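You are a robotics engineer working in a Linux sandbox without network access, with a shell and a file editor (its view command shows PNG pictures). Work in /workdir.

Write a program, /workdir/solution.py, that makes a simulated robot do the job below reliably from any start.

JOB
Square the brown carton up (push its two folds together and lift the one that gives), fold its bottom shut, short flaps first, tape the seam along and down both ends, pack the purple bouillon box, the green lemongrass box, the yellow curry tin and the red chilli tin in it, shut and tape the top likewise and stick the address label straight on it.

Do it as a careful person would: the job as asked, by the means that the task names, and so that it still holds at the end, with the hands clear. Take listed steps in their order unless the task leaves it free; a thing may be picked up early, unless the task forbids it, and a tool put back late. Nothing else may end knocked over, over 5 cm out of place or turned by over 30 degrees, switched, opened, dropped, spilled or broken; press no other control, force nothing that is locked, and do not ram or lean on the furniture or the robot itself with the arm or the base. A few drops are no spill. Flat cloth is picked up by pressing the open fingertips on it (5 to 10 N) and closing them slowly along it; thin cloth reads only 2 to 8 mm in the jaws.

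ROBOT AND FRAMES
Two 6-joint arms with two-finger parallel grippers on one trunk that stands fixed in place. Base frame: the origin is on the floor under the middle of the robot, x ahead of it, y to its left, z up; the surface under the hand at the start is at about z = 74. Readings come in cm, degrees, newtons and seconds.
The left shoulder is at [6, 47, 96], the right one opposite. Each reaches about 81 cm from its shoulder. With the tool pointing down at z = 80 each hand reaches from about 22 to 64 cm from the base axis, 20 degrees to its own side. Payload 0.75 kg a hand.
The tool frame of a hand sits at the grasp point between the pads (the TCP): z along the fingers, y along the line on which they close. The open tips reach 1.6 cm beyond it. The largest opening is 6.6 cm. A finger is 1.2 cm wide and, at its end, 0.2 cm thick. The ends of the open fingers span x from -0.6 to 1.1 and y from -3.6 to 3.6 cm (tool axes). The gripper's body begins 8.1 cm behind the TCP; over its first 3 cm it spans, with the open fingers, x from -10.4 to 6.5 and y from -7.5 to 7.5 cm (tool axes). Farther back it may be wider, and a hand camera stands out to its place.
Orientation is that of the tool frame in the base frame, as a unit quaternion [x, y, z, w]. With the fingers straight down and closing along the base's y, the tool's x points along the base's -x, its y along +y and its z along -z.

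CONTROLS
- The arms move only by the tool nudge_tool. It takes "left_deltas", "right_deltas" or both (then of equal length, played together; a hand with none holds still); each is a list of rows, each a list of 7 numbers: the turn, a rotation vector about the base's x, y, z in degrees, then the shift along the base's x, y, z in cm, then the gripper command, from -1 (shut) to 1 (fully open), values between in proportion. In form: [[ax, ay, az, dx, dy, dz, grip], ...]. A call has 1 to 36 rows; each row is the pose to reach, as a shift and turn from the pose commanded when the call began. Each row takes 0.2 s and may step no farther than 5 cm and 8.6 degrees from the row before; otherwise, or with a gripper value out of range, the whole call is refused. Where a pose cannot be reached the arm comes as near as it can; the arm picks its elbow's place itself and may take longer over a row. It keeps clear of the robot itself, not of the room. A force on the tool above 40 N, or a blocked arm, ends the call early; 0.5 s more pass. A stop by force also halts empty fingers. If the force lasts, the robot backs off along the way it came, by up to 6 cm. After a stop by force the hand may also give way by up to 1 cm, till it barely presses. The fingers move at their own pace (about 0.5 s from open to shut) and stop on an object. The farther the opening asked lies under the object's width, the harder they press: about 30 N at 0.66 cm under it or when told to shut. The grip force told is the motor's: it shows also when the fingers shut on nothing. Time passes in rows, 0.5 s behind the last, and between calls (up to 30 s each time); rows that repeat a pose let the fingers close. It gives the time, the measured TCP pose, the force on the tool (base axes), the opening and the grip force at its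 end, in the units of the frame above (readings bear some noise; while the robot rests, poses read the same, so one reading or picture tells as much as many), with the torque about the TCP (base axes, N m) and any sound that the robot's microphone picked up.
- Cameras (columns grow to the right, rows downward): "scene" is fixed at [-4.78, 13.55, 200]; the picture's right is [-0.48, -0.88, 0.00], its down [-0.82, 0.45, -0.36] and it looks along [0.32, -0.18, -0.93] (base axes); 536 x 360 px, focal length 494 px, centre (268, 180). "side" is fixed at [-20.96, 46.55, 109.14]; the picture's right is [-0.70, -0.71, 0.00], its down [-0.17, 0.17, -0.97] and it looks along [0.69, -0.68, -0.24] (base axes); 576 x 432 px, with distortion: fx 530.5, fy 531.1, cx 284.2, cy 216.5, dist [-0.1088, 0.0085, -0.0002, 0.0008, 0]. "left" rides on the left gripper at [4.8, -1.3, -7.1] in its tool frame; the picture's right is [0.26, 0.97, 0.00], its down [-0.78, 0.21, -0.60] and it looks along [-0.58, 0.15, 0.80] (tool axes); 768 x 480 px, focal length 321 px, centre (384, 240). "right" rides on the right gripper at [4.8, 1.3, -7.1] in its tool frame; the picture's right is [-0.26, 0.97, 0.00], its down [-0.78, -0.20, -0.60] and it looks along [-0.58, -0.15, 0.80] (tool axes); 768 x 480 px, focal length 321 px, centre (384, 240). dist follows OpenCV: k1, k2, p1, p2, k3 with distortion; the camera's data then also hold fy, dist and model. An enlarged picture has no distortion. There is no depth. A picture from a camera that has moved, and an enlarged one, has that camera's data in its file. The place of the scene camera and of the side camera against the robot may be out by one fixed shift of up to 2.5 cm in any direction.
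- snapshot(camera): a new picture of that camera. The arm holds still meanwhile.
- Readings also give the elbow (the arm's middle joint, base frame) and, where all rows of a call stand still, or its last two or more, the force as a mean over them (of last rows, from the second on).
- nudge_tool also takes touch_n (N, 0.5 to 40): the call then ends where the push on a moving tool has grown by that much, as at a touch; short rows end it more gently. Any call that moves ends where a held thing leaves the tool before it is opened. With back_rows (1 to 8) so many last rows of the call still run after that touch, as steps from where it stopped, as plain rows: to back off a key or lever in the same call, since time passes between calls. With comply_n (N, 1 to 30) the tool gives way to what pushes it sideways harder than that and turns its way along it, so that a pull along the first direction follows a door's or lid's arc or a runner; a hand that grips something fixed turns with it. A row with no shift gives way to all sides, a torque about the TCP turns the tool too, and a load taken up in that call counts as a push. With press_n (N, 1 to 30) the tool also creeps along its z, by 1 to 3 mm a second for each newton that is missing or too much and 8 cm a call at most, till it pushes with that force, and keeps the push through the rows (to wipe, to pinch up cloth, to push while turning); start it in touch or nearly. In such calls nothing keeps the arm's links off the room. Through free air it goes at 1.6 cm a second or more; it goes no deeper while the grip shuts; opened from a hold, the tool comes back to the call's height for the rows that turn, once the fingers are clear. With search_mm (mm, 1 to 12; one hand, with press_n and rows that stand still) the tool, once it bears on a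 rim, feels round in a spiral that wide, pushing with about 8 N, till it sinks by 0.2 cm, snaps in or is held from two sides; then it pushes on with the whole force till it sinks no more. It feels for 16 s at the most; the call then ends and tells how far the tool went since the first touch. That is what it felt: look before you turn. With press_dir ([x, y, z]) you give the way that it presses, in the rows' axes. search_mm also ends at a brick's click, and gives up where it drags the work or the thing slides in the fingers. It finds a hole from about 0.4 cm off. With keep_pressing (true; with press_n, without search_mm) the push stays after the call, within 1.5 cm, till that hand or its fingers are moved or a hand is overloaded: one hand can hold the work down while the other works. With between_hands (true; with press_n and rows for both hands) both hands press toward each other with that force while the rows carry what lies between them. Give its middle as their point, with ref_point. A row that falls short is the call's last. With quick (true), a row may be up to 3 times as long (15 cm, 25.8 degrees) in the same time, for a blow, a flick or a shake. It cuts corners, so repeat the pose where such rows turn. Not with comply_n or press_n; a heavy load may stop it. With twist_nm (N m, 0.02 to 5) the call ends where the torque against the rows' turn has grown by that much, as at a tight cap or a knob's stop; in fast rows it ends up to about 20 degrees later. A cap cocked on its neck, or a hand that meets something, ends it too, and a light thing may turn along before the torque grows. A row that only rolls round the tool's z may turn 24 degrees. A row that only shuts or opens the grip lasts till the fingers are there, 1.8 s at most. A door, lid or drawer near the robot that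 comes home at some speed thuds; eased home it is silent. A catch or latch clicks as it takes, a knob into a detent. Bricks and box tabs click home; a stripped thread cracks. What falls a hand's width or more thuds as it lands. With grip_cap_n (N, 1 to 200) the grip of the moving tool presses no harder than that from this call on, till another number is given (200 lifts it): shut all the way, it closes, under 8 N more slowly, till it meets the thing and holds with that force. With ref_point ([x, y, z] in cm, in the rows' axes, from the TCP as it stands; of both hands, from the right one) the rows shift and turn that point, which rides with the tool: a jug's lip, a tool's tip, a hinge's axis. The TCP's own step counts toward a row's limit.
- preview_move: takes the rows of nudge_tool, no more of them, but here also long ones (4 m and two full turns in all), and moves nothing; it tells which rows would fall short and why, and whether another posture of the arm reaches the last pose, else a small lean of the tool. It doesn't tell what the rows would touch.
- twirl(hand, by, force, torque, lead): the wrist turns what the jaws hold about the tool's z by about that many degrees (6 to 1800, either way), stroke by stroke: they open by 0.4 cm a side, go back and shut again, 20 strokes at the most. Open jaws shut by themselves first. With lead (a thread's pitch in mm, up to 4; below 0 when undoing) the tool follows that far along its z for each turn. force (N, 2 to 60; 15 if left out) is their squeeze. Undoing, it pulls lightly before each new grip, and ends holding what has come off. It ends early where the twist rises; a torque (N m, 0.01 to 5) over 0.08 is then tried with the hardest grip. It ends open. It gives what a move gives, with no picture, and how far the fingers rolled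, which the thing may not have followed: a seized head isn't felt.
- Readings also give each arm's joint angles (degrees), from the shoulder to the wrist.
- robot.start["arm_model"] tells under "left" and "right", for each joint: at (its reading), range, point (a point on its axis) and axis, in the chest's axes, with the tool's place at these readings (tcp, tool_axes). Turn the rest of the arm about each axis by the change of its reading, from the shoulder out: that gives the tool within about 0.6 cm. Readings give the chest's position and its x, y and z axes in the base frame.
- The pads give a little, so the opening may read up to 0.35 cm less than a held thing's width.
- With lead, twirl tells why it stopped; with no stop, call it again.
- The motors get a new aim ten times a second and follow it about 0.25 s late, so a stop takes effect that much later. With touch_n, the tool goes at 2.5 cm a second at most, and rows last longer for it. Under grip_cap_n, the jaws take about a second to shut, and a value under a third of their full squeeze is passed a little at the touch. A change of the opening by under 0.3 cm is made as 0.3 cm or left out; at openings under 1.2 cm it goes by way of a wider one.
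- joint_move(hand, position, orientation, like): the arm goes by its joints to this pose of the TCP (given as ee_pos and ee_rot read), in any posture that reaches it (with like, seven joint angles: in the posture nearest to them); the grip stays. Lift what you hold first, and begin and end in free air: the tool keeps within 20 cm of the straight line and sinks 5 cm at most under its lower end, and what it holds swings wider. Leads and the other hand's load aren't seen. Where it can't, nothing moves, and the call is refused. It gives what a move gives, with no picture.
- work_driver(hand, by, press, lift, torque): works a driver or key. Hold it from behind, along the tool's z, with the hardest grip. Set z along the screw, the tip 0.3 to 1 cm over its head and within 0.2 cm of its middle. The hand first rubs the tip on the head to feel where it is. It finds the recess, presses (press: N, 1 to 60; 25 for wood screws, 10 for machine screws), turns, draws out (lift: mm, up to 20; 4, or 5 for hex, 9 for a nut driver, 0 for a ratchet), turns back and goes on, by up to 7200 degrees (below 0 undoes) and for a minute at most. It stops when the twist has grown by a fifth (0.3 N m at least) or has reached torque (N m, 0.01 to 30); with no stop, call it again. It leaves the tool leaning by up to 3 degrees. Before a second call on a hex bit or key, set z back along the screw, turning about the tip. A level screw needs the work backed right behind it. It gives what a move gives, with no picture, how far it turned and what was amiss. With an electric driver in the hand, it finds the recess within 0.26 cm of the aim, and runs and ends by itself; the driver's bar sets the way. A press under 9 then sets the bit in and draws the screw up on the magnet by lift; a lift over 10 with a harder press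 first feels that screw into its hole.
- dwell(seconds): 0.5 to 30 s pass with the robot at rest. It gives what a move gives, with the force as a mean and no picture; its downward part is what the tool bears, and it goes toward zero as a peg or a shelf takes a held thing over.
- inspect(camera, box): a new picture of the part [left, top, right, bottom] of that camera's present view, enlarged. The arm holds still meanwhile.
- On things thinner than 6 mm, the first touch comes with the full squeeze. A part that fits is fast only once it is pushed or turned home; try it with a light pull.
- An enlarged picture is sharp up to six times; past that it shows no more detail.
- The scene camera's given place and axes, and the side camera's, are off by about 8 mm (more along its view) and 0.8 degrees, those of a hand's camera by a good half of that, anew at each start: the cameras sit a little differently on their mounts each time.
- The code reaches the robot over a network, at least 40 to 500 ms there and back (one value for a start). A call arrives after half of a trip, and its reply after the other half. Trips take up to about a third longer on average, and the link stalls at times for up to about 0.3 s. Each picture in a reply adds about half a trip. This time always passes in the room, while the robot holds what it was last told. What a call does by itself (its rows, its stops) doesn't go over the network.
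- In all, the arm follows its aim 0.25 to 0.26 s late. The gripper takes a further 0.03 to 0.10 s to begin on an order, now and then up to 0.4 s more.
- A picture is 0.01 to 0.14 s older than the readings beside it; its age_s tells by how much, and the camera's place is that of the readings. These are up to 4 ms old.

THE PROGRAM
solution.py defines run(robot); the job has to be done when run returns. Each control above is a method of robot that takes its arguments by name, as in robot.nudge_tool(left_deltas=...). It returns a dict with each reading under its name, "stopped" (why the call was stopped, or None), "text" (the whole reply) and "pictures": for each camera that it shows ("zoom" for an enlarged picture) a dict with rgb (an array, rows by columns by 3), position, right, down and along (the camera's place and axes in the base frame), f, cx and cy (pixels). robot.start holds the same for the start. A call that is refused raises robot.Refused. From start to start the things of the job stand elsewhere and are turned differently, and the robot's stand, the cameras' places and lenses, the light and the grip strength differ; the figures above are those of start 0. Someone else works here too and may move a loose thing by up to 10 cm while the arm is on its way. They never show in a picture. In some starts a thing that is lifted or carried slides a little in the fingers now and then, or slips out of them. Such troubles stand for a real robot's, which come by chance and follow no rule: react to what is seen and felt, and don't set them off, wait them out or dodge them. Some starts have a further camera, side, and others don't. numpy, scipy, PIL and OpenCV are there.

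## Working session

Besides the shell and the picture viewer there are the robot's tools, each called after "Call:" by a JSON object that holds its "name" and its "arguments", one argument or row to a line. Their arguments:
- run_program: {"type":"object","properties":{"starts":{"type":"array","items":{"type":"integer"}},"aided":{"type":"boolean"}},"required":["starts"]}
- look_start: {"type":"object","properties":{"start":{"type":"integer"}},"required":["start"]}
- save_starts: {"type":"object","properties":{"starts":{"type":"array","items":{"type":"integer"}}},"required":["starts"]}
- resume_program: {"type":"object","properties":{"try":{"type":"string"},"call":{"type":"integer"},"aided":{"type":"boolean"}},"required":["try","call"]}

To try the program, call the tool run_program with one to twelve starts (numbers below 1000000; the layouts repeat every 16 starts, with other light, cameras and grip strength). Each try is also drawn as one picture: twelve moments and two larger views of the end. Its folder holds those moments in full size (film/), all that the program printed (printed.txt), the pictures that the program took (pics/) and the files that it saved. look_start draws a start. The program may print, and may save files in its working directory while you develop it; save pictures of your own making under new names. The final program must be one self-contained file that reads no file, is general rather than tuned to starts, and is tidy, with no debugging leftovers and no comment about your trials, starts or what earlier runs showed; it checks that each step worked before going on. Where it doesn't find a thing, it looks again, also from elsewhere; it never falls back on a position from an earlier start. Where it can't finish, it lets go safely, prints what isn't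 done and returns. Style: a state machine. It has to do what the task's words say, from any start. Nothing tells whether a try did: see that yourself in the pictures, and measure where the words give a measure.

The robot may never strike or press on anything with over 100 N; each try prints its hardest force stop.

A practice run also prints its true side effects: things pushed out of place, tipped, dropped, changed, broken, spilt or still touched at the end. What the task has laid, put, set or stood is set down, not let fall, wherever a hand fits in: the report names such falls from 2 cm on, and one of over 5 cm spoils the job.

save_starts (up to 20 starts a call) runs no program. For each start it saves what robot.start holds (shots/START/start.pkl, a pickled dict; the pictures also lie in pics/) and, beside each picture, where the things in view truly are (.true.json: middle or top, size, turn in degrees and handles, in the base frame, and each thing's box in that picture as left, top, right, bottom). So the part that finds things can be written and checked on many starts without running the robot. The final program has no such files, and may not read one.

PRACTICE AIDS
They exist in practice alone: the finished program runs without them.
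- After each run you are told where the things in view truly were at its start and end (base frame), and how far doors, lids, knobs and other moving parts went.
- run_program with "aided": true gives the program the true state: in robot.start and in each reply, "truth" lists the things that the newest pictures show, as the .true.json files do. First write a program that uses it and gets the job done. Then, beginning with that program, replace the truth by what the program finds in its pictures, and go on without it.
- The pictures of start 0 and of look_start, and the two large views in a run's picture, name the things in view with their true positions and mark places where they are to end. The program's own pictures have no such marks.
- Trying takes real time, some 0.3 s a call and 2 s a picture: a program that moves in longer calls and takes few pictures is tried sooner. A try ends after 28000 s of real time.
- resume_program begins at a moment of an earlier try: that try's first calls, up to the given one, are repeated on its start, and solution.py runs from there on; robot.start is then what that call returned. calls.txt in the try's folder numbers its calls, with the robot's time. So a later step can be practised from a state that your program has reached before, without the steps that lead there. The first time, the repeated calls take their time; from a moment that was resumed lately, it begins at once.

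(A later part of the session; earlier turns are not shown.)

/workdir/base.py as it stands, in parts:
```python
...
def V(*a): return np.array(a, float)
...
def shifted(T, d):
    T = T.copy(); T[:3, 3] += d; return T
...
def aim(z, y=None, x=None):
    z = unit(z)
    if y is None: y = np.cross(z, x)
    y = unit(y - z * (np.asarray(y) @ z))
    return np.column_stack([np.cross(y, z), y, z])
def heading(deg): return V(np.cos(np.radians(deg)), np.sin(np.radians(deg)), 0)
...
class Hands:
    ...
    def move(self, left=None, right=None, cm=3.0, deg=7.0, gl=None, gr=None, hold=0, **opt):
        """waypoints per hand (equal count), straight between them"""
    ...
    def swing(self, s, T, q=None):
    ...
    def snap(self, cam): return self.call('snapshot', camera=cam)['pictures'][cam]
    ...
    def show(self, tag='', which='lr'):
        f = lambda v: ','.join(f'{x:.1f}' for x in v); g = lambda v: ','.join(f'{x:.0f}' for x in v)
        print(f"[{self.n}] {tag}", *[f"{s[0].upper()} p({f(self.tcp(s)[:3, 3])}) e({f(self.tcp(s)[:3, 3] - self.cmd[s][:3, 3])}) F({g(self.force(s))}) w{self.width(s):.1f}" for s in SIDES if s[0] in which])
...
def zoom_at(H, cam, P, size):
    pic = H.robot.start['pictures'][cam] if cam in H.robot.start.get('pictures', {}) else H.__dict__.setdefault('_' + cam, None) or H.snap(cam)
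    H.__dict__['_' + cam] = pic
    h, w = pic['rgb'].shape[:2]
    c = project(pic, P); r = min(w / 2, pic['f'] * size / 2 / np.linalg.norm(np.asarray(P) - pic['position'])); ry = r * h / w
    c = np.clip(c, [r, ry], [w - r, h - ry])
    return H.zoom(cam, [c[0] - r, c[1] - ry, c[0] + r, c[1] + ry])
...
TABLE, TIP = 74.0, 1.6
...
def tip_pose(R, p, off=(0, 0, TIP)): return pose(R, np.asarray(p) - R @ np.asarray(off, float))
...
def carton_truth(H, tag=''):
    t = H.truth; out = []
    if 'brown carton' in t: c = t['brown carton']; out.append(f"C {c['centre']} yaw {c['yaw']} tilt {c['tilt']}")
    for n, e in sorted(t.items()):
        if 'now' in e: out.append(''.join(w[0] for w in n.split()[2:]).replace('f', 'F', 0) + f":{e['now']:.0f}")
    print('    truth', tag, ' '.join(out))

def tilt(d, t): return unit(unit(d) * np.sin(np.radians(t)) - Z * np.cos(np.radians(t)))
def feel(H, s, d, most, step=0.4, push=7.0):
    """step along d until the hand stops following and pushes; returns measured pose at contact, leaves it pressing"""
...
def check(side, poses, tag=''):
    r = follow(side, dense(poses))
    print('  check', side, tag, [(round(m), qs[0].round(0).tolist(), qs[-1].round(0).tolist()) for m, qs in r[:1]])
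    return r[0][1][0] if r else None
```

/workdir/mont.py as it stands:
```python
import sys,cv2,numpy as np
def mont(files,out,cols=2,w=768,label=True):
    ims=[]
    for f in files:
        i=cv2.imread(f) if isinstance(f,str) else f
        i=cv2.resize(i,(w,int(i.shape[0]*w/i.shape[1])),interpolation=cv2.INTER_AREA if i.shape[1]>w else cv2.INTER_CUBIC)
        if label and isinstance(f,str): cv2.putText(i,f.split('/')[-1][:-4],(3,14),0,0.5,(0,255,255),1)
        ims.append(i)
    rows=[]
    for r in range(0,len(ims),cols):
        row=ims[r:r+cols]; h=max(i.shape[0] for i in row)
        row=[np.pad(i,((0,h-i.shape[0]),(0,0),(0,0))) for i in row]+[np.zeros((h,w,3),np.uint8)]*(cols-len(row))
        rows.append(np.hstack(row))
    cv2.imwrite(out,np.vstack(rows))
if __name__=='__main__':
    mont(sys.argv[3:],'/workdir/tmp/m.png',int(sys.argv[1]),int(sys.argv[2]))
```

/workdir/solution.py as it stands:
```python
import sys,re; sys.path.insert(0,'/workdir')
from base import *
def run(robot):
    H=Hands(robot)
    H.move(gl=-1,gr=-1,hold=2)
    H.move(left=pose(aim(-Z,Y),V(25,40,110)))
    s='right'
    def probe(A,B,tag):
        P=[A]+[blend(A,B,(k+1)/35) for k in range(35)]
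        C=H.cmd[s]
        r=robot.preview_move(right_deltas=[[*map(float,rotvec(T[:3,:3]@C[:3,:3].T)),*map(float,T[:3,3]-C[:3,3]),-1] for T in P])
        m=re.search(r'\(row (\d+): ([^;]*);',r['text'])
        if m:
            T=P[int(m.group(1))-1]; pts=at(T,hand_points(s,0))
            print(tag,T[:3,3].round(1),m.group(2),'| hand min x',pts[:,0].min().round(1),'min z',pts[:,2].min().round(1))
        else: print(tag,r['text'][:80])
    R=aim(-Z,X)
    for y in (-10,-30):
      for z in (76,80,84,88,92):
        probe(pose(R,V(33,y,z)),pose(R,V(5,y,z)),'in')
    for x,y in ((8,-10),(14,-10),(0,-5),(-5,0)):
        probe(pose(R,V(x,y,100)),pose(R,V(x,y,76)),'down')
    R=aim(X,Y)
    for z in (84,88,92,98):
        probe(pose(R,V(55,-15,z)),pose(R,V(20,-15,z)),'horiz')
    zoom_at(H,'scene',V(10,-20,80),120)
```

```bash
cd /workdir && ls && ls runs && cat base.py
```

```text
__pycache__
base.py
mont.py
pics
runs
shots
solution.py
start0
tmp
002_start0
003_start0
004_start0
005_start0
006_start0
007_start0
008_start0
009_start4
010_start4
011_start4
012_start3
013_start0
014_start3
015_start3
016_start8
import numpy as np, cv2, time
from scipy.spatial.transform import Rotation as Rot
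np.set_printoptions(precision=2, suppress=True, linewidth=160)
X, Y, Z = np.eye(3)
SIDES = ('left', 'right')
def V(*a): return np.array(a, float)
def unit(v):
    v = np.asarray(v, float); return v / max(np.linalg.norm(v), 1e-9)
def turn(axis, deg): return Rot.from_rotvec(unit(axis) * np.radians(deg)).as_matrix()
def rotvec(R): return np.degrees(Rot.from_matrix(R).as_rotvec())
def from_rotvec(v): return Rot.from_rotvec(np.radians(v)).as_matrix()
def pose(R=None, p=(0, 0, 0)):
    T = np.eye(4); T[:3, 3] = p
    if R is not None: T[:3, :3] = R
    return T
def inv(T): return pose(T[:3, :3].T, -T[:3, :3].T @ T[:3, 3])
def at(T, p): return np.asarray(p, float) @ T[:3, :3].T + T[:3, 3]
def shifted(T, d):
    T = T.copy(); T[:3, 3] += d; return T
def about(point, axis, deg):
    R = turn(axis, deg); return pose(R, np.asarray(point) - R @ point)
def aim(z, y=None, x=None):
    z = unit(z)
    if y is None: y = np.cross(z, x)
    y = unit(y - z * (np.asarray(y) @ z))
    return np.column_stack([np.cross(y, z), y, z])
def heading(deg): return V(np.cos(np.radians(deg)), np.sin(np.radians(deg)), 0)
def blend(A, B, t):
    return pose(from_rotvec(rotvec(B[:3, :3] @ A[:3, :3].T) * t) @ A[:3, :3], A[:3, 3] + (B[:3, 3] - A[:3, 3]) * t)
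def gap(A, B): return np.linalg.norm(A[:3, 3] - B[:3, 3]), np.linalg.norm(rotvec(B[:3, :3] @ A[:3, :3].T))

LIM = np.array([[-175, 175], [-104, 70], [2, 178], [-175, 175], [-105, 126], [-175, 175]], float)
L1, L2, L3, OFF = np.hypot(6, 30), 30.0, 20.0, np.degrees(np.arctan2(6, 30))
R0 = np.column_stack([-Z, Y, X])
def sgn(side): return 1.0 if side == 'left' else -1.0
def shoulder(side): return V(6, 47 * sgn(side), 96)
def fk(side, q, links=False):
    s = sgn(side)
    R = turn(Z, -s * q[0]) @ turn(Y, q[1])
    e = shoulder(side) + R @ V(6, 0, 30)
    R = R @ turn(Y, q[2] - 90)
    w = e + R @ V(30, 0, 0)
    R = R @ turn(X, -s * q[3]) @ turn(Y, q[4]) @ turn(X, -s * q[5])
    T = pose(R @ R0, w + R @ V(20, 0, 0))
    return (T, e, w) if links else T
def ik(side, T):
    """all postures (elbow up)"""
    s = sgn(side)
    w = T[:3, 3] - L3 * T[:3, 2] - shoulder(side)
    d = np.linalg.norm(w)
    if d > L1 + L2 - 0.05: return []
    q0 = -s * np.degrees(np.arctan2(w[1], w[0]))
    a = np.degrees(np.arccos(np.clip((L1 ** 2 + d * d - L2 ** 2) / (2 * L1 * d), -1, 1)))
    b = np.degrees(np.arccos(np.clip((L1 ** 2 + L2 ** 2 - d * d) / (2 * L1 * L2), -1, 1)))
    q1 = np.degrees(np.arctan2(np.hypot(w[0], w[1]), w[2])) - a - OFF
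    q2 = 180 - b + OFF
    R = (turn(Z, -s * q0) @ turn(Y, q1 + q2 - 90)).T @ T[:3, :3] @ R0.T
    out = []
    for f in (1, -1):
        q4 = f * np.degrees(np.arccos(np.clip(R[0, 0], -1, 1)))
        q3 = np.degrees(np.arctan2(f * R[1, 0], -f * R[2, 0]))
        q5 = np.degrees(np.arctan2(f * R[0, 1], f * R[0, 2]))
        out.append(V(q0, q1, q2, -s * q3, q4, -s * q5))
    return out
def margin(q): return min((q - LIM[:, 0]).min(), (LIM[:, 1] - q).min())

class Hands:
    def __init__(self, robot):
        self.robot = robot
        self.take(robot.start)
        self.cmd = {s: self.tcp(s) for s in SIDES}
        self.grip = {s: (-1.0 if self.r[s + '_grip_force'] > 3 else self.r[s + '_grip_width'] / 3.3 - 1) for s in SIDES}
        self.grip = {s: (1.0 if g > 0.97 else g) for s, g in self.grip.items()}
        self.n = 0
    def take(self, r):
        if 'left_ee_pos' in r: self.r = r
        if 'truth' in r: self.truth = {t['name']: t for t in r['truth']}
        return r
    def tcp(self, s): return pose(Rot.from_quat(self.r[s + '_ee_rot']).as_matrix(), self.r[s + '_ee_pos'])
    def q(self, s): return np.delete(np.array(self.r[s + '_joint angles'], float), 2)
    def force(self, s): return np.array(self.r[s + '_wrist_force'], float)
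    def width(self, s): return self.r[s + '_grip_width']
    def call(self, name, **k):
        self.n += 1
        return self.take(getattr(self.robot, name)(**k))
    def play(self, paths, grips=None, **opt):
        """paths: side -> list of poses (one per row)"""
        n = max(len(p) for p in paths.values())
        for k in range(0, n, 36):
            args = {}
            for s, p in paths.items():
                p = (list(p) + [p[-1]] * n)[k:min(n, k + 36)]
                g = (grips or {}).get(s, self.grip[s])
                g = [g] * n if np.isscalar(g) else (list(g) + [g[-1]] * n)
                C = self.cmd[s]
                args[s + '_deltas'] = [[*map(float, rotvec(T[:3, :3] @ C[:3, :3].T)), *map(float, T[:3, 3] - C[:3, 3]), float(g[k + i])] for i, T in enumerate(p)]
                self.cmd[s], self.grip[s] = p[-1].copy(), g[k + len(p) - 1]
            r = self.call('nudge_tool', **args, **opt)
            if r['stopped'] or 'short' in r['text']:
                print('  !', self.n, r['stopped'], [l for l in r['text'].split('\n') if 'short' in l])
                for s in paths: self.cmd[s] = self.tcp(s)
                return r
        return r
    def move(self, left=None, right=None, cm=3.0, deg=7.0, gl=None, gr=None, hold=0, **opt):
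        """waypoints per hand (equal count), straight between them"""
        goals = {s: (g if isinstance(g, list) else [g]) for s, g in (('left', left), ('right', right)) if g is not None}
        grips = {s: g for s, g in (('left', gl), ('right', gr)) if g is not None}
        for s in grips: goals.setdefault(s, [self.cmd[s]])
        m = max(len(g) for g in goals.values())
        goals = {s: g + [g[-1]] * (m - len(g)) for s, g in goals.items()}
        paths = {s: [] for s in goals}; last = {s: self.cmd[s] for s in goals}
        for i in range(m):
            n = max(1, *[int(np.ceil(max(np.array(gap(last[s], goals[s][i])) / (cm, deg)) - 1e-6)) for s in goals])
            for s in goals:
                paths[s] += [blend(last[s], goals[s][i], (k + 1) / n) for k in range(n)]
                last[s] = goals[s][i]
        for s in goals: paths[s] += [last[s]] * hold
        return self.play(paths, grips, **opt)
    def swing(self, s, T, q=None):
        if q is None:
            c = [q for q in ik(s, T) if margin(q) > 0]
            q = min(c, key=lambda q: np.abs(q - self.q(s)).sum()) if c else None
        k = {} if q is None else dict(like=[float(v) for v in np.insert(q, 2, 0)])
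        r = self.call('joint_move', hand=s, position=[float(v) for v in T[:3, 3]], orientation=[float(v) for v in Rot.from_matrix(T[:3, :3]).as_quat()], **k)
        self.cmd[s] = self.tcp(s) if r['stopped'] else T.copy()
        if r['stopped']: print('  ! swing', self.n, r['stopped'])
        return r
    def snap(self, cam): return self.call('snapshot', camera=cam)['pictures'][cam]
    def zoom(self, cam, box): return self.call('inspect', camera=cam, box=[int(v) for v in box])['pictures']['zoom']
    def show(self, tag='', which='lr'):
        f = lambda v: ','.join(f'{x:.1f}' for x in v); g = lambda v: ','.join(f'{x:.0f}' for x in v)
        print(f"[{self.n}] {tag}", *[f"{s[0].upper()} p({f(self.tcp(s)[:3, 3])}) e({f(self.tcp(s)[:3, 3] - self.cmd[s][:3, 3])}) F({g(self.force(s))}) w{self.width(s):.1f}" for s in SIDES if s[0] in which])
def project(pic, P):
    d = np.asarray(P, float) - pic['position']
    z = d @ np.asarray(pic['along']); x = d @ np.asarray(pic['right']) / z; y = d @ np.asarray(pic['down']) / z
    if 'dist' in pic:
        k1, k2, p1, p2, k3 = pic['dist']; r2 = x * x + y * y; g = 1 + k1 * r2 + k2 * r2 ** 2 + k3 * r2 ** 3
        x, y = x * g + 2 * p1 * x * y + p2 * (r2 + 2 * x * x), y * g + p1 * (r2 + 2 * y * y) + 2 * p2 * x * y
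    return np.stack([pic['cx'] + pic['f'] * x, pic['cy'] + pic.get('fy', pic['f']) * y], -1)
def ray(pic, uv):
    uv = np.asarray(uv, float)
    return np.asarray(pic['along']) + ((uv[..., :1] - pic['cx']) * np.asarray(pic['right']) + (uv[..., 1:] - pic['cy']) * np.asarray(pic['down'])) / pic['f']
def on_level(pic, uv, z):
    d = ray(pic, uv); return pic['position'] + d * ((z - pic['position'][2]) / d[..., 2:])
def zoom_at(H, cam, P, size):
    pic = H.robot.start['pictures'][cam] if cam in H.robot.start.get('pictures', {}) else H.__dict__.setdefault('_' + cam, None) or H.snap(cam)
    H.__dict__['_' + cam] = pic
    h, w = pic['rgb'].shape[:2]
    c = project(pic, P); r = min(w / 2, pic['f'] * size / 2 / np.linalg.norm(np.asarray(P) - pic['position'])); ry = r * h / w
    c = np.clip(c, [r, ry], [w - r, h - ry])
    return H.zoom(cam, [c[0] - r, c[1] - ry, c[0] + r, c[1] + ry])
def look_pose(side, eye, target, up=Z):
    """tool pose whose camera sits at eye and looks at target; tool x leans toward up"""
    s = sgn(side)
    al = unit(V(-0.58, 0.15 * s, 0.80)); c = V(4.8, -1.3 * s, -7.1)
    R = aim(np.asarray(target) - eye, x=up) @ aim(al, x=X).T
    return pose(R, eye - R @ c)

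TABLE, TIP = 74.0, 1.6
def box_points(x, y, z, n=3):
    return np.stack(np.meshgrid(np.linspace(*x, n), np.linspace(*y, n), np.linspace(*z, n)), -1).reshape(-1, 3)
def hand_points(side, w):
    pts = []
    for d in (0, 1.5, 3, 4.5, 6.4, 8.5):
        hx = 0.55 + 0.33 * d if d < 7 else 2.0
        for s in (1, -1):
            for y in (w / 2 + 0.07 * max(0, d - 1.5), w / 2 + min(2.6, 0.2 + 0.37 * d)):
                pts += [(hx, s * y, TIP - d), (-hx, s * y, TIP - d)]
    c = -1.3 * sgn(side)
    return np.vstack([pts, box_points((-3, 2.7), (-7.5, 7.5), (-11, -8.1), 4), box_points((-3.5, 2), (-2.5, 2.5), (-22, -11), 4),
                      box_points((4.3, 6.5), (c - 1.2, c + 1.2), (-9.5, -7), 2), box_points((-11.5, -5), (-2.3, 2.3), (-14, -9))])
def tip_pose(R, p, off=(0, 0, TIP)): return pose(R, np.asarray(p) - R @ np.asarray(off, float))
def best_q(side, T):
    c = ik(side, T)
    return c[0].round(0) if c else None
def carton_truth(H, tag=''):
    t = H.truth; out = []
    if 'brown carton' in t: c = t['brown carton']; out.append(f"C {c['centre']} yaw {c['yaw']} tilt {c['tilt']}")
    for n, e in sorted(t.items()):
        if 'now' in e: out.append(''.join(w[0] for w in n.split()[2:]).replace('f', 'F', 0) + f":{e['now']:.0f}")
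    print('    truth', tag, ' '.join(out))

def tilt(d, t): return unit(unit(d) * np.sin(np.radians(t)) - Z * np.cos(np.radians(t)))
def feel(H, s, d, most, step=0.4, push=7.0):
    """step along d until the hand stops following and pushes; returns measured pose at contact, leaves it pressing"""
    d = unit(d); last = H.tcp(s)[:3, 3] @ d; still = 0
    for k in range(int(most / step) + 1):
        H.move(**{s: shifted(H.cmd[s], d * step)}, hold=1)
        now = H.tcp(s)[:3, 3] @ d
        if now - last < 0.4 * step and -H.force(s) @ d > push: return H.tcp(s)
        last = now
    return None
def follow(side, poses, q=None):
    """joint paths through the poses: list of (worst margin, [q...])"""
    sols = [ik(side, T) for T in poses]
    if not all(sols): return []
    out = []
    for first in (sols[0] if q is None else [min(sols[0], key=lambda a: np.abs((a - q + 180) % 360 - 180).sum())]):
        qs = [first if q is None else q + (first - q + 180) % 360 - 180]
        for c in sols[1:]:
            d = min([(a - qs[-1] + 180) % 360 - 180 for a in c], key=lambda d: np.abs(d).sum())
            qs.append(qs[-1] + d)
        out.append((min(margin(a) for a in qs), qs))
    return sorted(out, key=lambda o: -o[0])
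def dense(poses, cm=2.0, deg=6.0):
    out = [poses[0]]
    for B in poses[1:]:
        A = out[-1]; n = max(1, int(np.ceil(max(np.array(gap(A, B)) / (cm, deg)) - 1e-6)))
        out += [blend(A, B, (k + 1) / n) for k in range(n)]
    return out
def check(side, poses, tag=''):
    r = follow(side, dense(poses))
    print('  check', side, tag, [(round(m), qs[0].round(0).tolist(), qs[-1].round(0).tolist()) for m, qs in r[:1]])
    return r[0][1][0] if r else None
```

```bash
cd /workdir && cat runs/014_start3/solution.py && cat shots/8/pics/*scene*.true.json | head -c 5000
```

```text
import sys; sys.path.insert(0,'/workdir')
from base import *
def run(robot):
    H=Hands(robot)
    H.move(gl=1,gr=-1,hold=2)
    c=H.truth['brown carton']; u=heading(c['yaw']); v=np.cross(Z,u); o=V(*c['centre'][:2],TABLE)
    RL=aim(tilt(u,25),x=-u); RR=aim(tilt(v,30),x=u)
    Lp=o-8.5*u; Rp=o+14*u-14.2*v
    check('left',[tip_pose(RL,Lp+Z*8),tip_pose(RL,Lp-Z)])
    q=check('right',[tip_pose(RR,Rp+Z*8),tip_pose(RR,Rp-Z),tip_pose(RR,Rp+10*v+4*Z)])
    H.swing('right',tip_pose(RR,Rp+Z*12),q)
    H.move(left=[tip_pose(RL,Lp+Z*8),tip_pose(RL,Lp+Z*1.5)],right=[tip_pose(RR,Rp+Z*8),tip_pose(RR,Rp+Z*0.5)],hold=2)
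    TL=feel(H,'left',-Z,3); TR=feel(H,'right',-Z,3); H.show('touch')
    H.move(right=[shifted(TR,-Z*0.1),shifted(TR,v*2.6-Z*0.1)],cm=0.5,hold=1); H.show(); carton_truth(H)
    for dv,dz in ((2.8,1.5),(3.5,3),(5,4),(7,4),(9,4),(10,4)):
        H.move(right=shifted(TR,v*dv+Z*dz),cm=0.5,hold=1); H.show((dv,dz),'r'); carton_truth(H)
    zoom_at(H,'side',o+8*u+Z*5,60)
    H.move(right=shifted(TR,v*0+Z*5),cm=1.5,hold=1); H.show(); carton_truth(H)
    H.call('dwell',seconds=10); carton_truth(H)
{"time_s": 0.0, "things": [{"name": "brown carton", "centre": [43.1, -2.4, 74.2], "size": [22.0, 10.1, 0.4], "yaw": -76.0, "tilt": 0, "foot_top_z": [74.0, 74.3]}, {"name": "purple bouillon box", "centre": [36.5, 14.4, 75.6], "size": [9.8, 5.0, 3.2], "yaw": 177.0, "tilt": 0, "foot_top_z": [74.0, 77.2], "box": [221, 190, 244, 226]}, {"name": "brown carton inside", "top": [38.8, -3.4, 81.8], "size": [20.8, 13.8], "yaw": -76.0}, {"name": "green lemongrass box", "centre": [39.8, 23.9, 75.7], "size": [11.0, 4.4, 3.4], "yaw": 159.0, "tilt": 0, "foot_top_z": [74.0, 77.4], "box": [187, 184, 210, 224]}, {"name": "yellow curry tin", "centre": [52.4, 16.5, 75.9], "size": [5.2, 5.2, 3.8], "yaw": -108.0, "tilt": 0, "foot_top_z": [74.0, 77.8], "box": [205, 147, 225, 167]}, {"name": "red chilli tin", "centre": [52.5, 27.1, 75.8], "size": [4.6, 4.6, 3.6], "yaw": 156.0, "tilt": 0, "foot_top_z": [74.0, 77.6], "box": [170, 156, 189, 168]}, {"name": "address label", "centre": [62.8, 21.5, 81.5], "size": [7.6, 11.4, 0.0], "yaw": -105.0, "tilt": 0, "foot_top_z": [81.4, 81.6], "box": [173, 102, 202, 143]}, {"name": "brown carton left bottom flap", "centre": [34.1, -1.0, 74.8], "handles": [[31.7, -4.0, 74.9]], "moves": "turns", "axis": [0.23, -0.97, 0.03], "pivot": [37.8, -0.1, 74.8], "now": 0.0, "shut_open": [90.0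, 0.0], "box": [258, 188, 310, 227]}, {"name": "brown carton front bottom flap", "centre": [34.5, -4.5, 74.2], "handles": [[30.8, -1.7, 74.2]], "moves": "turns", "axis": [-0.23, 0.97, 0.0], "pivot": [38.2, -3.6, 74.2], "now": 0.0, "shut_open": [90.0, 0.0], "box": [269, 211, 305, 229]}, {"name": "brown carton left wall", "centre": [42.3, 1.0, 74.8], "moves": "turns", "axis": [-0.97, -0.23, 0.0], "pivot": [44.1, -6.3, 74.9], "now": 2.0, "shut_open": [90.0, 0.0], "box": [244, 155, 301, 205]}, {"name": "brown carton back bottom flap", "centre": [38.0, -19.0, 75.1], "handles": [[35.9, -23.2, 75.1]], "moves": "turns", "axis": [0.23, -0.97, 0.0], "pivot": [41.7, -18.2, 75.1], "now": 0.0, "shut_open": [90.0, 0.0], "box": [328, 153, 379, 187]}, {"name": "brown carton back wall", "centre": [46.6, -17.0, 75.1], "moves": "turns", "axis": [-0.97, -0.23, 0.0], "pivot": [49.2, -27.7, 74.9], "now": 178.0, "shut_open": [90.0, 0.0], "box": [288, 123, 369, 180]}, {"name": "brown carton right bottom flap", "centre": [39.2, -22.4, 74.4], "handles": [[35.7, -20.7, 74.4]], "moves": "turns", "axis": [-0.23, 0.97, -0.03], "pivot": [42.9, -21.5, 74.4], "now": -0.0, "shut_open": [90.0, 0.0]}, {"name": "brown carton left top flap", "centre": [50.6, 3.0, 74.8], "handles": [[53.5, 3.7, 74.8]], "moves": "turns", "axis": [-0.23, 0.97, -0.03], "pivot": [46.9, 2.1, 74.8], "now": 0.0, "shut_open": [90.0, 0.0], "box": [234, 133, 287, 176]}, {"name": "brown carton front top flap", "centre": [51.8, -0.3, 74.2], "handles": [[54.7, 0.4, 74.2]], "moves": "turns", "axis": [0.23, -0.97, 0.0], "pivot": [48.1, -1.2, 74.2], "now": 0.0, "shut_open": [90.0, 0.0], "box": [234, 132, 288, 154]}, {"name": "brown carton right wall", "centre": [47.5, -20.4, 74.4], "moves": "turns", "axis": [-0.97, -0.23, 0.0], "pivot": [45.7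, -13.1, 74.3], "now": 2.0, "shut_open": [90.0, 0.0]}]}
```

View /workdir/start0/pics/000_scene.png

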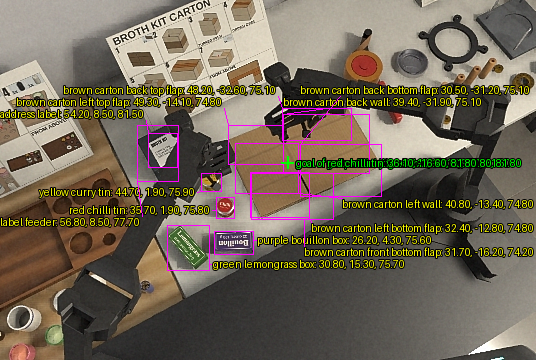

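View /workdir/start0/pics/000_side.png

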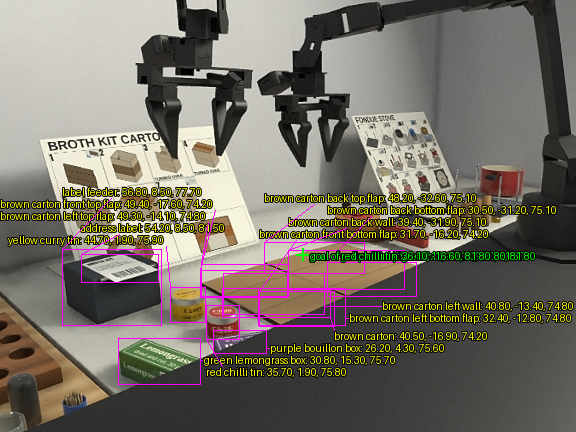

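```bash
cd /workdir && cp runs/014_start3/solution.py solution.py
```

```text
(no output)
```

Call:
{"name": "run_program", "arguments": {
  "starts": [8],
  "aided": true
}}

```text
start 8: the program ran to its end; ended at 37 s after 17 calls; force stops 1, the hardest at 49 N; side effects: kit carton left is still touched; picture: runs/017_start8/film.png
truly, at the start (base frame, cm): brown carton middle [43.1, -2.4, 74.2], turned -76.0 degrees; purple bouillon box middle [36.5, 14.4, 75.6], turned 177.0 degrees; brown carton inside top [38.8, -3.4, 81.8], turned -76.0 degrees; green lemongrass box middle [39.8, 23.9, 75.7], turned 159.0 degrees; yellow curry tin middle [52.4, 16.5, 75.9], turned -108.0 degrees; red chilli tin middle [52.5, 27.1, 75.8], turned 156.0 degrees; address label middle [62.8, 21.5, 81.5], turned -105.0 degrees; brown carton left bottom flap middle [34.1, -1.0, 74.8], turned to 0.0 degrees (shut 90.0, open 0.0); brown carton front bottom flap middle [34.5, -4.5, 74.2], turned to 0.0 degrees (shut 90.0, open 0.0); brown carton left wall middle [42.3, 1.0, 74.8], turned to 2.0 degrees (shut 90.0, open 0.0); brown carton back bottom flap middle [38.0, -19.0, 75.1], turned to 0.0 degrees (shut 90.0, open 0.0); brown carton back wall middle [46.6, -17.0, 75.1], turned to 178.0 degrees (shut 90.0, open 0.0); brown carton right bottom flap middle [39.2, -22.4, 74.4], turned to -0.0 degrees (shut 90.0, open 0.0); brown carton left top flap middle [50.6, 3.0, 74.8], turned to 0.0 degrees (shut 90.0, open 0.0); brown carton front top flap middle [51.8, -0.3, 74.2], turned to 0.0 degrees (shut 90.0, open 0.0); brown carton right wall middle [47.5, -20.4, 74.4], turned to 2.0 degrees (shut 90.0, open 0.0)
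truly, at the end (base frame, cm): brown carton middle [43.4, -2.5, 74.2], turned -76.0 degrees; purple bouillon box middle [36.5, 14.4, 75.6], turned 177.0 degrees; brown carton inside top [39.1, -3.6, 81.8], turned -76.0 degrees; green lemongrass box middle [39.8, 23.9, 75.7], turned 159.0 degrees; yellow curry tin middle [52.4, 16.5, 75.9], turned -108.0 degrees; red chilli tin middle [52.5, 27.1, 75.8], turned 156.0 degrees; address label middle [62.8, 21.5, 81.5], turned -105.0 degrees; brown carton left wall middle [42.6, 0.9, 74.8], turned to 2.0 degrees (shut 90.0, open 0.0); brown carton back bottom flap middle [38.4, -19.2, 75.1], turned to -0.4 degrees (shut 90.0, open 0.0); brown carton left bottom flap middle [34.3, -1.2, 74.8], turned to 0.0 degrees (shut 90.0, open 0.0); brown carton right bottom flap middle [39.6, -22.5, 74.4], turned to -0.0 degrees (shut 90.0, open 0.0); brown carton left top flap middle [50.8, 2.9, 74.8], turned to 0.0 degrees (shut 90.0, open 0.0); brown carton front bottom flap middle [34.8, -4.7, 74.2], turned to 0.0 degrees (shut 90.0, open 0.0); brown carton front top flap middle [52.0, -0.4, 74.2], turned to 0.0 degrees (shut 90.0, open 0.0); brown carton back wall middle [47.0, -17.1, 75.1], turned to 178.0 degrees (shut 90.0, open 0.0); brown carton right wall middle [47.9, -20.5, 74.4], turned to 2.0 degrees (shut 90.0, open 0.0)
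truly, parts that move: brown carton left bottom flap turns from 90 (shut) to 0 (open) degrees: 0 at the start, 0 to 0 on the way, 0 at the end; brown carton front bottom flap turns from 90 (shut) to 0 (open) degrees: 0 at the start, 0 to 0 on the way, 0 at the end; brown carton left wall turns from 90 (shut) to 0 (open) degrees: 2 at the start, 2 to 2 on the way, 2 at the end; brown carton back bottom flap turns from 90 (shut) to 0 (open) degrees: 0 at the start, -0.4 to 0 on the way, -0.4 at the end; brown carton back wall turns from 90 (shut) to 0 (open) degrees: 178 at the start, 178 to 178 on the way, 178 at the end; brown carton right bottom flap turns from 90 (shut) to 0 (open) degrees: -0 at the start, -0 to -0 on the way, -0 at the end; brown carton left top flap turns from 90 (shut) to 0 (open) degrees: 0 at the start, 0 to 0 on the way, 0 at the end; brown carton front top flap turns from 90 (shut) to 0 (open) degrees: 0 at the start, 0 to 0 on the way, 0 at the end
  check left  [(27, [45.0, 32.0, 91.0, 22.0, 37.0, -47.0], [45.0, 43.0, 92.0, 30.0, 26.0, -56.0])]
  check right  [(42, [57.0, 11.0, 132.0, -55.0, 25.0, 1.0], [47.0, 27.0, 114.0, -51.0, 20.0, -11.0])]
[7] touch L p(40.9,6.7,76.6) e(-0.0,0.2,0.8) F(-5,3,10) w6.6 R p(31.9,-19.8,75.6) e(-0.1,-0.2,0.1) F(-7,-7,16) w0.0
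  ! 8 stopped in row 6 (right hand): the force on the tool passed its limit at 49 N (the readings are from after the stop); the commanded pose is now the measured one []
[8]  L p(40.9,6.7,76.6) e(-0.0,0.2,0.8) F(-4,3,5) w6.5 R p(32.1,-19.6,75.9) e(0.0,0.0,0.0) F(1,1,0) w0.0
    truth  C [43.2, -2.5, 74.2] yaw -77.0 tilt 0 bbf:0 bw:178 fbf:0 ftf:0 lbf:0 ltf:0 lw:2 rbf:-0 rw:2
[9] (2.8, 1.5) R p(34.0,-19.8,76.3) e(-0.6,-0.6,-0.8) F(-2,-0,-2) w0.0
    truth  C [43.3, -2.5, 74.2] yaw -77.0 tilt 0 bbf:-0 bw:178 fbf:0 ftf:0 lbf:0 ltf:0 lw:2 rbf:-0 rw:2
[10] (3.5, 3) R p(34.7,-19.4,77.6) e(-0.6,-0.5,-1.0) F(1,0,-4) w0.0
    truth  C [43.4, -2.5, 74.2] yaw -76.0 tilt 0 bbf:-0 bw:178 fbf:0 ftf:0 lbf:0 ltf:0 lw:2 rbf:-0 rw:2
[11] (5, 4) R p(36.1,-19.1,78.5) e(-0.6,-0.5,-1.2) F(-1,-0,-5) w0.0
    truth  C [43.4, -2.5, 74.2] yaw -76.0 tilt 0 bbf:-0 bw:178 fbf:0 ftf:0 lbf:0 ltf:0 lw:2 rbf:-0 rw:2
[12] (7, 4) R p(38.2,-18.4,79.3) e(-0.4,-0.3,-0.3) F(-2,-4,2) w0.0
    truth  C [43.4, -2.5, 74.2] yaw -76.0 tilt 0 bbf:-0 bw:178 fbf:0 ftf:0 lbf:0 ltf:0 lw:2 rbf:-0 rw:2
[13] (9, 4) R p(40.2,-17.8,79.3) e(-0.4,-0.2,-0.3) F(-3,-4,2) w0.0
    truth  C [43.4, -2.5, 74.2] yaw -76.0 tilt 0 bbf:-0 bw:178 fbf:0 ftf:0 lbf:0 ltf:0 lw:2 rbf:-0 rw:2
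[14] (10, 4) R p(41.1,-17.5,79.3) e(-0.4,-0.1,-0.3) F(-4,-4,2) w0.0
    truth  C [43.4, -2.5, 74.2] yaw -76.0 tilt 0 bbf:-0 bw:178 fbf:0 ftf:0 lbf:0 ltf:0 lw:2 rbf:-0 rw:2
[16]  L p(40.9,6.6,76.7) e(0.1,0.1,0.9) F(-2,0,0) w6.6 R p(31.8,-20.1,79.9) e(-0.1,-0.3,-0.8) F(3,4,-5) w0.0
    truth  C [43.4, -2.5, 74.2] yaw -76.0 tilt 0 bbf:-0 bw:178 fbf:0 ftf:0 lbf:0 ltf:0 lw:2 rbf:-0 rw:2
    truth  C [43.4, -2.5, 74.2] yaw -76.0 tilt 0 bbf:-0 bw:178 fbf:0 ftf:0 lbf:0 ltf:0 lw:2 rbf:-0 rw:2
```

```bash
cd /workdir && cat > solution.py <<'EOF'
import sys; sys.path.insert(0,'/workdir')
from base import *
def run(robot):
    H=Hands(robot)
    c=H.truth['brown carton']; u=heading(c['yaw']); v=np.cross(Z,u); o=V(*c['centre'][:2],TABLE)
    RL=aim(tilt(u,25),x=-u); RR=aim(tilt(v,45),x=u)
    s=np.sign(-RR[2,1]); off=(0,3.3*s,TIP)
    Lp=o-9.5*u; Rp=o+13*u-15*v
    q=check('right',[tip_pose(RR,Rp+Z*8,off),tip_pose(RR,Rp-Z,off),tip_pose(RR,Rp+8*v+4*Z,off)])
    H.swing('right',tip_pose(RR,Rp+Z*12,off),q)
    H.move(left=[tip_pose(RL,Lp+Z*8),tip_pose(RL,Lp+Z*1.5)],right=[tip_pose(RR,Rp+Z*8,off),tip_pose(RR,Rp+Z*0.8,off)],hold=2)
    TL=feel(H,'left',-Z,3); TR=feel(H,'right',-Z,3); H.show('touch')
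    H.move(right=shifted(TR,Z*0.9),cm=0.5,hold=1); H.show('up','r')
    H.move(right=shifted(TR,Z*0.9+v*1.5),cm=0.5,hold=1); H.show('fw','r')
    H.move(right=shifted(TR,Z*0.7+v*3),cm=0.5,hold=1); H.show('fw','r'); H.snap('right')
    H.move(right=shifted(TR,Z*0.7+v*4.2),cm=0.5,hold=1); H.show('fw','r'); H.snap('right'); carton_truth(H)
    for dv,dz in ((4.5,2),(5.5,3.2),(7,3.7),(8.5,3.7)):
        H.move(right=shifted(TR,v*dv+Z*dz),cm=0.5,hold=1); H.show((dv,dz),'r'); carton_truth(H)
    zoom_at(H,'side',o+8*u+Z*5,50); H.snap('right')
EOF
```

```text
(no output)
```

Call:
{"name": "run_program", "arguments": {
  "starts": [8],
  "aided": true
}}

```text
start 8: the program ran to its end; ended at 24 s after 18 calls; force stops 0; side effects: kit carton left is still touched; kit carton back bottom is still touched; picture: runs/018_start8/film.png
truly, at the start (base frame, cm): brown carton middle [43.1, -2.4, 74.2], turned -76.0 degrees; purple bouillon box middle [36.5, 14.4, 75.6], turned 177.0 degrees; brown carton inside top [38.8, -3.4, 81.8], turned -76.0 degrees; green lemongrass box middle [39.8, 23.9, 75.7], turned 159.0 degrees; yellow curry tin middle [52.4, 16.5, 75.9], turned -108.0 degrees; red chilli tin middle [52.5, 27.1, 75.8], turned 156.0 degrees; address label middle [62.8, 21.5, 81.5], turned -105.0 degrees; brown carton left bottom flap middle [34.1, -1.0, 74.8], turned to 0.0 degrees (shut 90.0, open 0.0); brown carton front bottom flap middle [34.5, -4.5, 74.2], turned to 0.0 degrees (shut 90.0, open 0.0); brown carton left wall middle [42.3, 1.0, 74.8], turned to 2.0 degrees (shut 90.0, open 0.0); brown carton back bottom flap middle [38.0, -19.0, 75.1], turned to 0.0 degrees (shut 90.0, open 0.0); brown carton back wall middle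 [46.6, -17.0, 75.1], turned to 178.0 degrees (shut 90.0, open 0.0); brown carton right bottom flap middle [39.2, -22.4, 74.4], turned to -0.0 degrees (shut 90.0, open 0.0); brown carton left top flap middle [50.6, 3.0, 74.8], turned to 0.0 degrees (shut 90.0, open 0.0); brown carton front top flap middle [51.8, -0.3, 74.2], turned to 0.0 degrees (shut 90.0, open 0.0); brown carton right wall middle [47.5, -20.4, 74.4], turned to 2.0 degrees (shut 90.0, open 0.0)
truly, at the end (base frame, cm): brown carton middle [45.4, -2.5, 75.2], turned -66.0 degrees; purple bouillon box middle [36.5, 14.4, 75.6], turned 177.0 degrees; brown carton inside top [41.1, -3.7, 82.8], turned -66.0 degrees; green lemongrass box middle [39.8, 23.9, 75.7], turned 159.0 degrees; yellow curry tin middle [52.4, 16.5, 75.9], turned -108.0 degrees; red chilli tin middle [52.5, 27.1, 75.8], turned 156.0 degrees; address label middle [62.8, 21.5, 81.5], turned -105.0 degrees; brown carton back bottom flap middle [43.2, -19.6, 78.0], turned to -1.8 degrees (shut 90.0, open 0.0); brown carton left wall middle [44.0, 0.8, 75.7], turned to 4.1 degrees (shut 90.0, open 0.0); brown carton right bottom flap middle [45.0, -22.8, 77.3], turned to -0.0 degrees (shut 90.0, open 0.0); brown carton left bottom flap middle [36.2, -2.6, 75.7], turned to 0.0 degrees (shut 90.0, open 0.0); brown carton left top flap middle [51.8, 4.2, 75.7], turned to 0.0 degrees (shut 90.0, open 0.0); brown carton back wall middle [51.3, -16.1, 77.9], turned to 176.0 degrees (shut 90.0, open 0.0); brown carton front bottom flap middle [37.3, -6.1, 75.2], turned to 0.0 degrees (shut 90.0, open 0.0); brown carton right wall middle [52.8, -19.4, 77.3], turned to 4.1 degrees (shut 90.0, open 0.0); brown carton front top flap middle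 [53.6, 1.0, 75.1], turned to 0.0 degrees (shut 90.0, open 0.0)
truly, parts that move: brown carton left bottom flap turns from 90 (shut) to 0 (open) degrees: 0 at the start, 0 to 0 on the way, 0 at the end; brown carton front bottom flap turns from 90 (shut) to 0 (open) degrees: 0 at the start, 0 to 0 on the way, 0 at the end; brown carton left wall turns from 90 (shut) to 0 (open) degrees: 2 at the start, 2 to 4.1 on the way, 4.1 at the end; brown carton back bottom flap turns from 90 (shut) to 0 (open) degrees: 0 at the start, -1.9 to 0 on the way, -1.8 at the end; brown carton back wall turns from 90 (shut) to 0 (open) degrees: 178 at the start, 176 to 178 on the way, 176 at the end; brown carton right bottom flap turns from 90 (shut) to 0 (open) degrees: -0 at the start, -0 to -0 on the way, -0 at the end; brown carton left top flap turns from 90 (shut) to 0 (open) degrees: 0 at the start, 0 to 0 on the way, 0 at the end; brown carton front top flap turns from 90 (shut) to 0 (open) degrees: 0 at the start, 0 to 0 on the way, 0 at the end
  check right  [(41, [62.0, 11.0, 135.0, -89.0, 32.0, 37.0], [52.0, 25.0, 122.0, -100.0, 27.0, 41.0])]
[6] touch L p(40.6,7.7,76.6) e(0.0,0.2,0.8) F(-4,5,11) w6.6 R p(32.6,-18.6,77.9) e(-0.3,-0.3,0.0) F(-10,-9,20) w6.5
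[7] up R p(32.4,-19.0,77.9) e(-0.2,-0.3,-0.9) F(2,4,-6) w6.6
[8] fw R p(33.7,-18.7,78.2) e(-0.4,-0.5,-0.6) F(-3,-2,1) w6.6
[9] fw R p(35.1,-18.4,78.3) e(-0.4,-0.4,-0.3) F(-2,-3,3) w6.6
[11] fw R p(36.3,-18.0,78.2) e(-0.3,-0.4,-0.4) F(-3,-3,2) w6.6
    truth  C [43.2, -2.5, 74.2] yaw -77.0 tilt 0 bbf:0 bw:178 fbf:0 ftf:0 lbf:0 ltf:0 lw:2 rbf:-0 rw:2
[13] (4.5, 2) R p(36.4,-18.2,78.5) e(-0.6,-0.7,-1.4) F(0,1,-6) w6.6
    truth  C [43.3, -2.6, 74.2] yaw -77.0 tilt 0 bbf:-2 bw:178 fbf:0 ftf:0 lbf:0 ltf:0 lw:2 rbf:-0 rw:2
[14] (5.5, 3.2) R p(37.4,-18.1,79.5) e(-0.6,-0.8,-1.5) F(-1,-0,-5) w6.6
    truth  C [43.8, -2.6, 74.5] yaw -74.0 tilt 2 bbf:-2 bw:177 fbf:0 ftf:0 lbf:0 ltf:0 lw:3 rbf:-0 rw:3
[15] (7, 3.7) R p(38.8,-17.7,80.2) e(-0.6,-0.8,-1.4) F(-2,-2,-4) w6.6
    truth  C [44.6, -2.6, 74.7] yaw -71.0 tilt 3 bbf:-2 bw:176 fbf:0 ftf:0 lbf:0 ltf:0 lw:4 rbf:-0 rw:4
[16] (8.5, 3.7) R p(40.4,-17.1,80.9) e(-0.4,-0.5,-0.7) F(-5,-6,1) w6.6
    truth  C [45.4, -2.5, 75.2] yaw -66.0 tilt 5 bbf:-2 bw:176 fbf:0 ftf:0 lbf:0 ltf:0 lw:4 rbf:-0 rw:4
```

```bash
cd /workdir && ls runs/018_start8/pics | head -20 && python3 mont.py 2 640 $(ls runs/018_start8/pics/*.png | tail -4)
```

```text
000_left.json
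000_left.png
000_right.json
000_right.png
000_scene.json
000_scene.png
000_side.json
000_side.png
012_right.json
012_right.png
014_right.json
014_right.png
020_zoom.json
020_zoom.png
021_right.json
021_right.png
```

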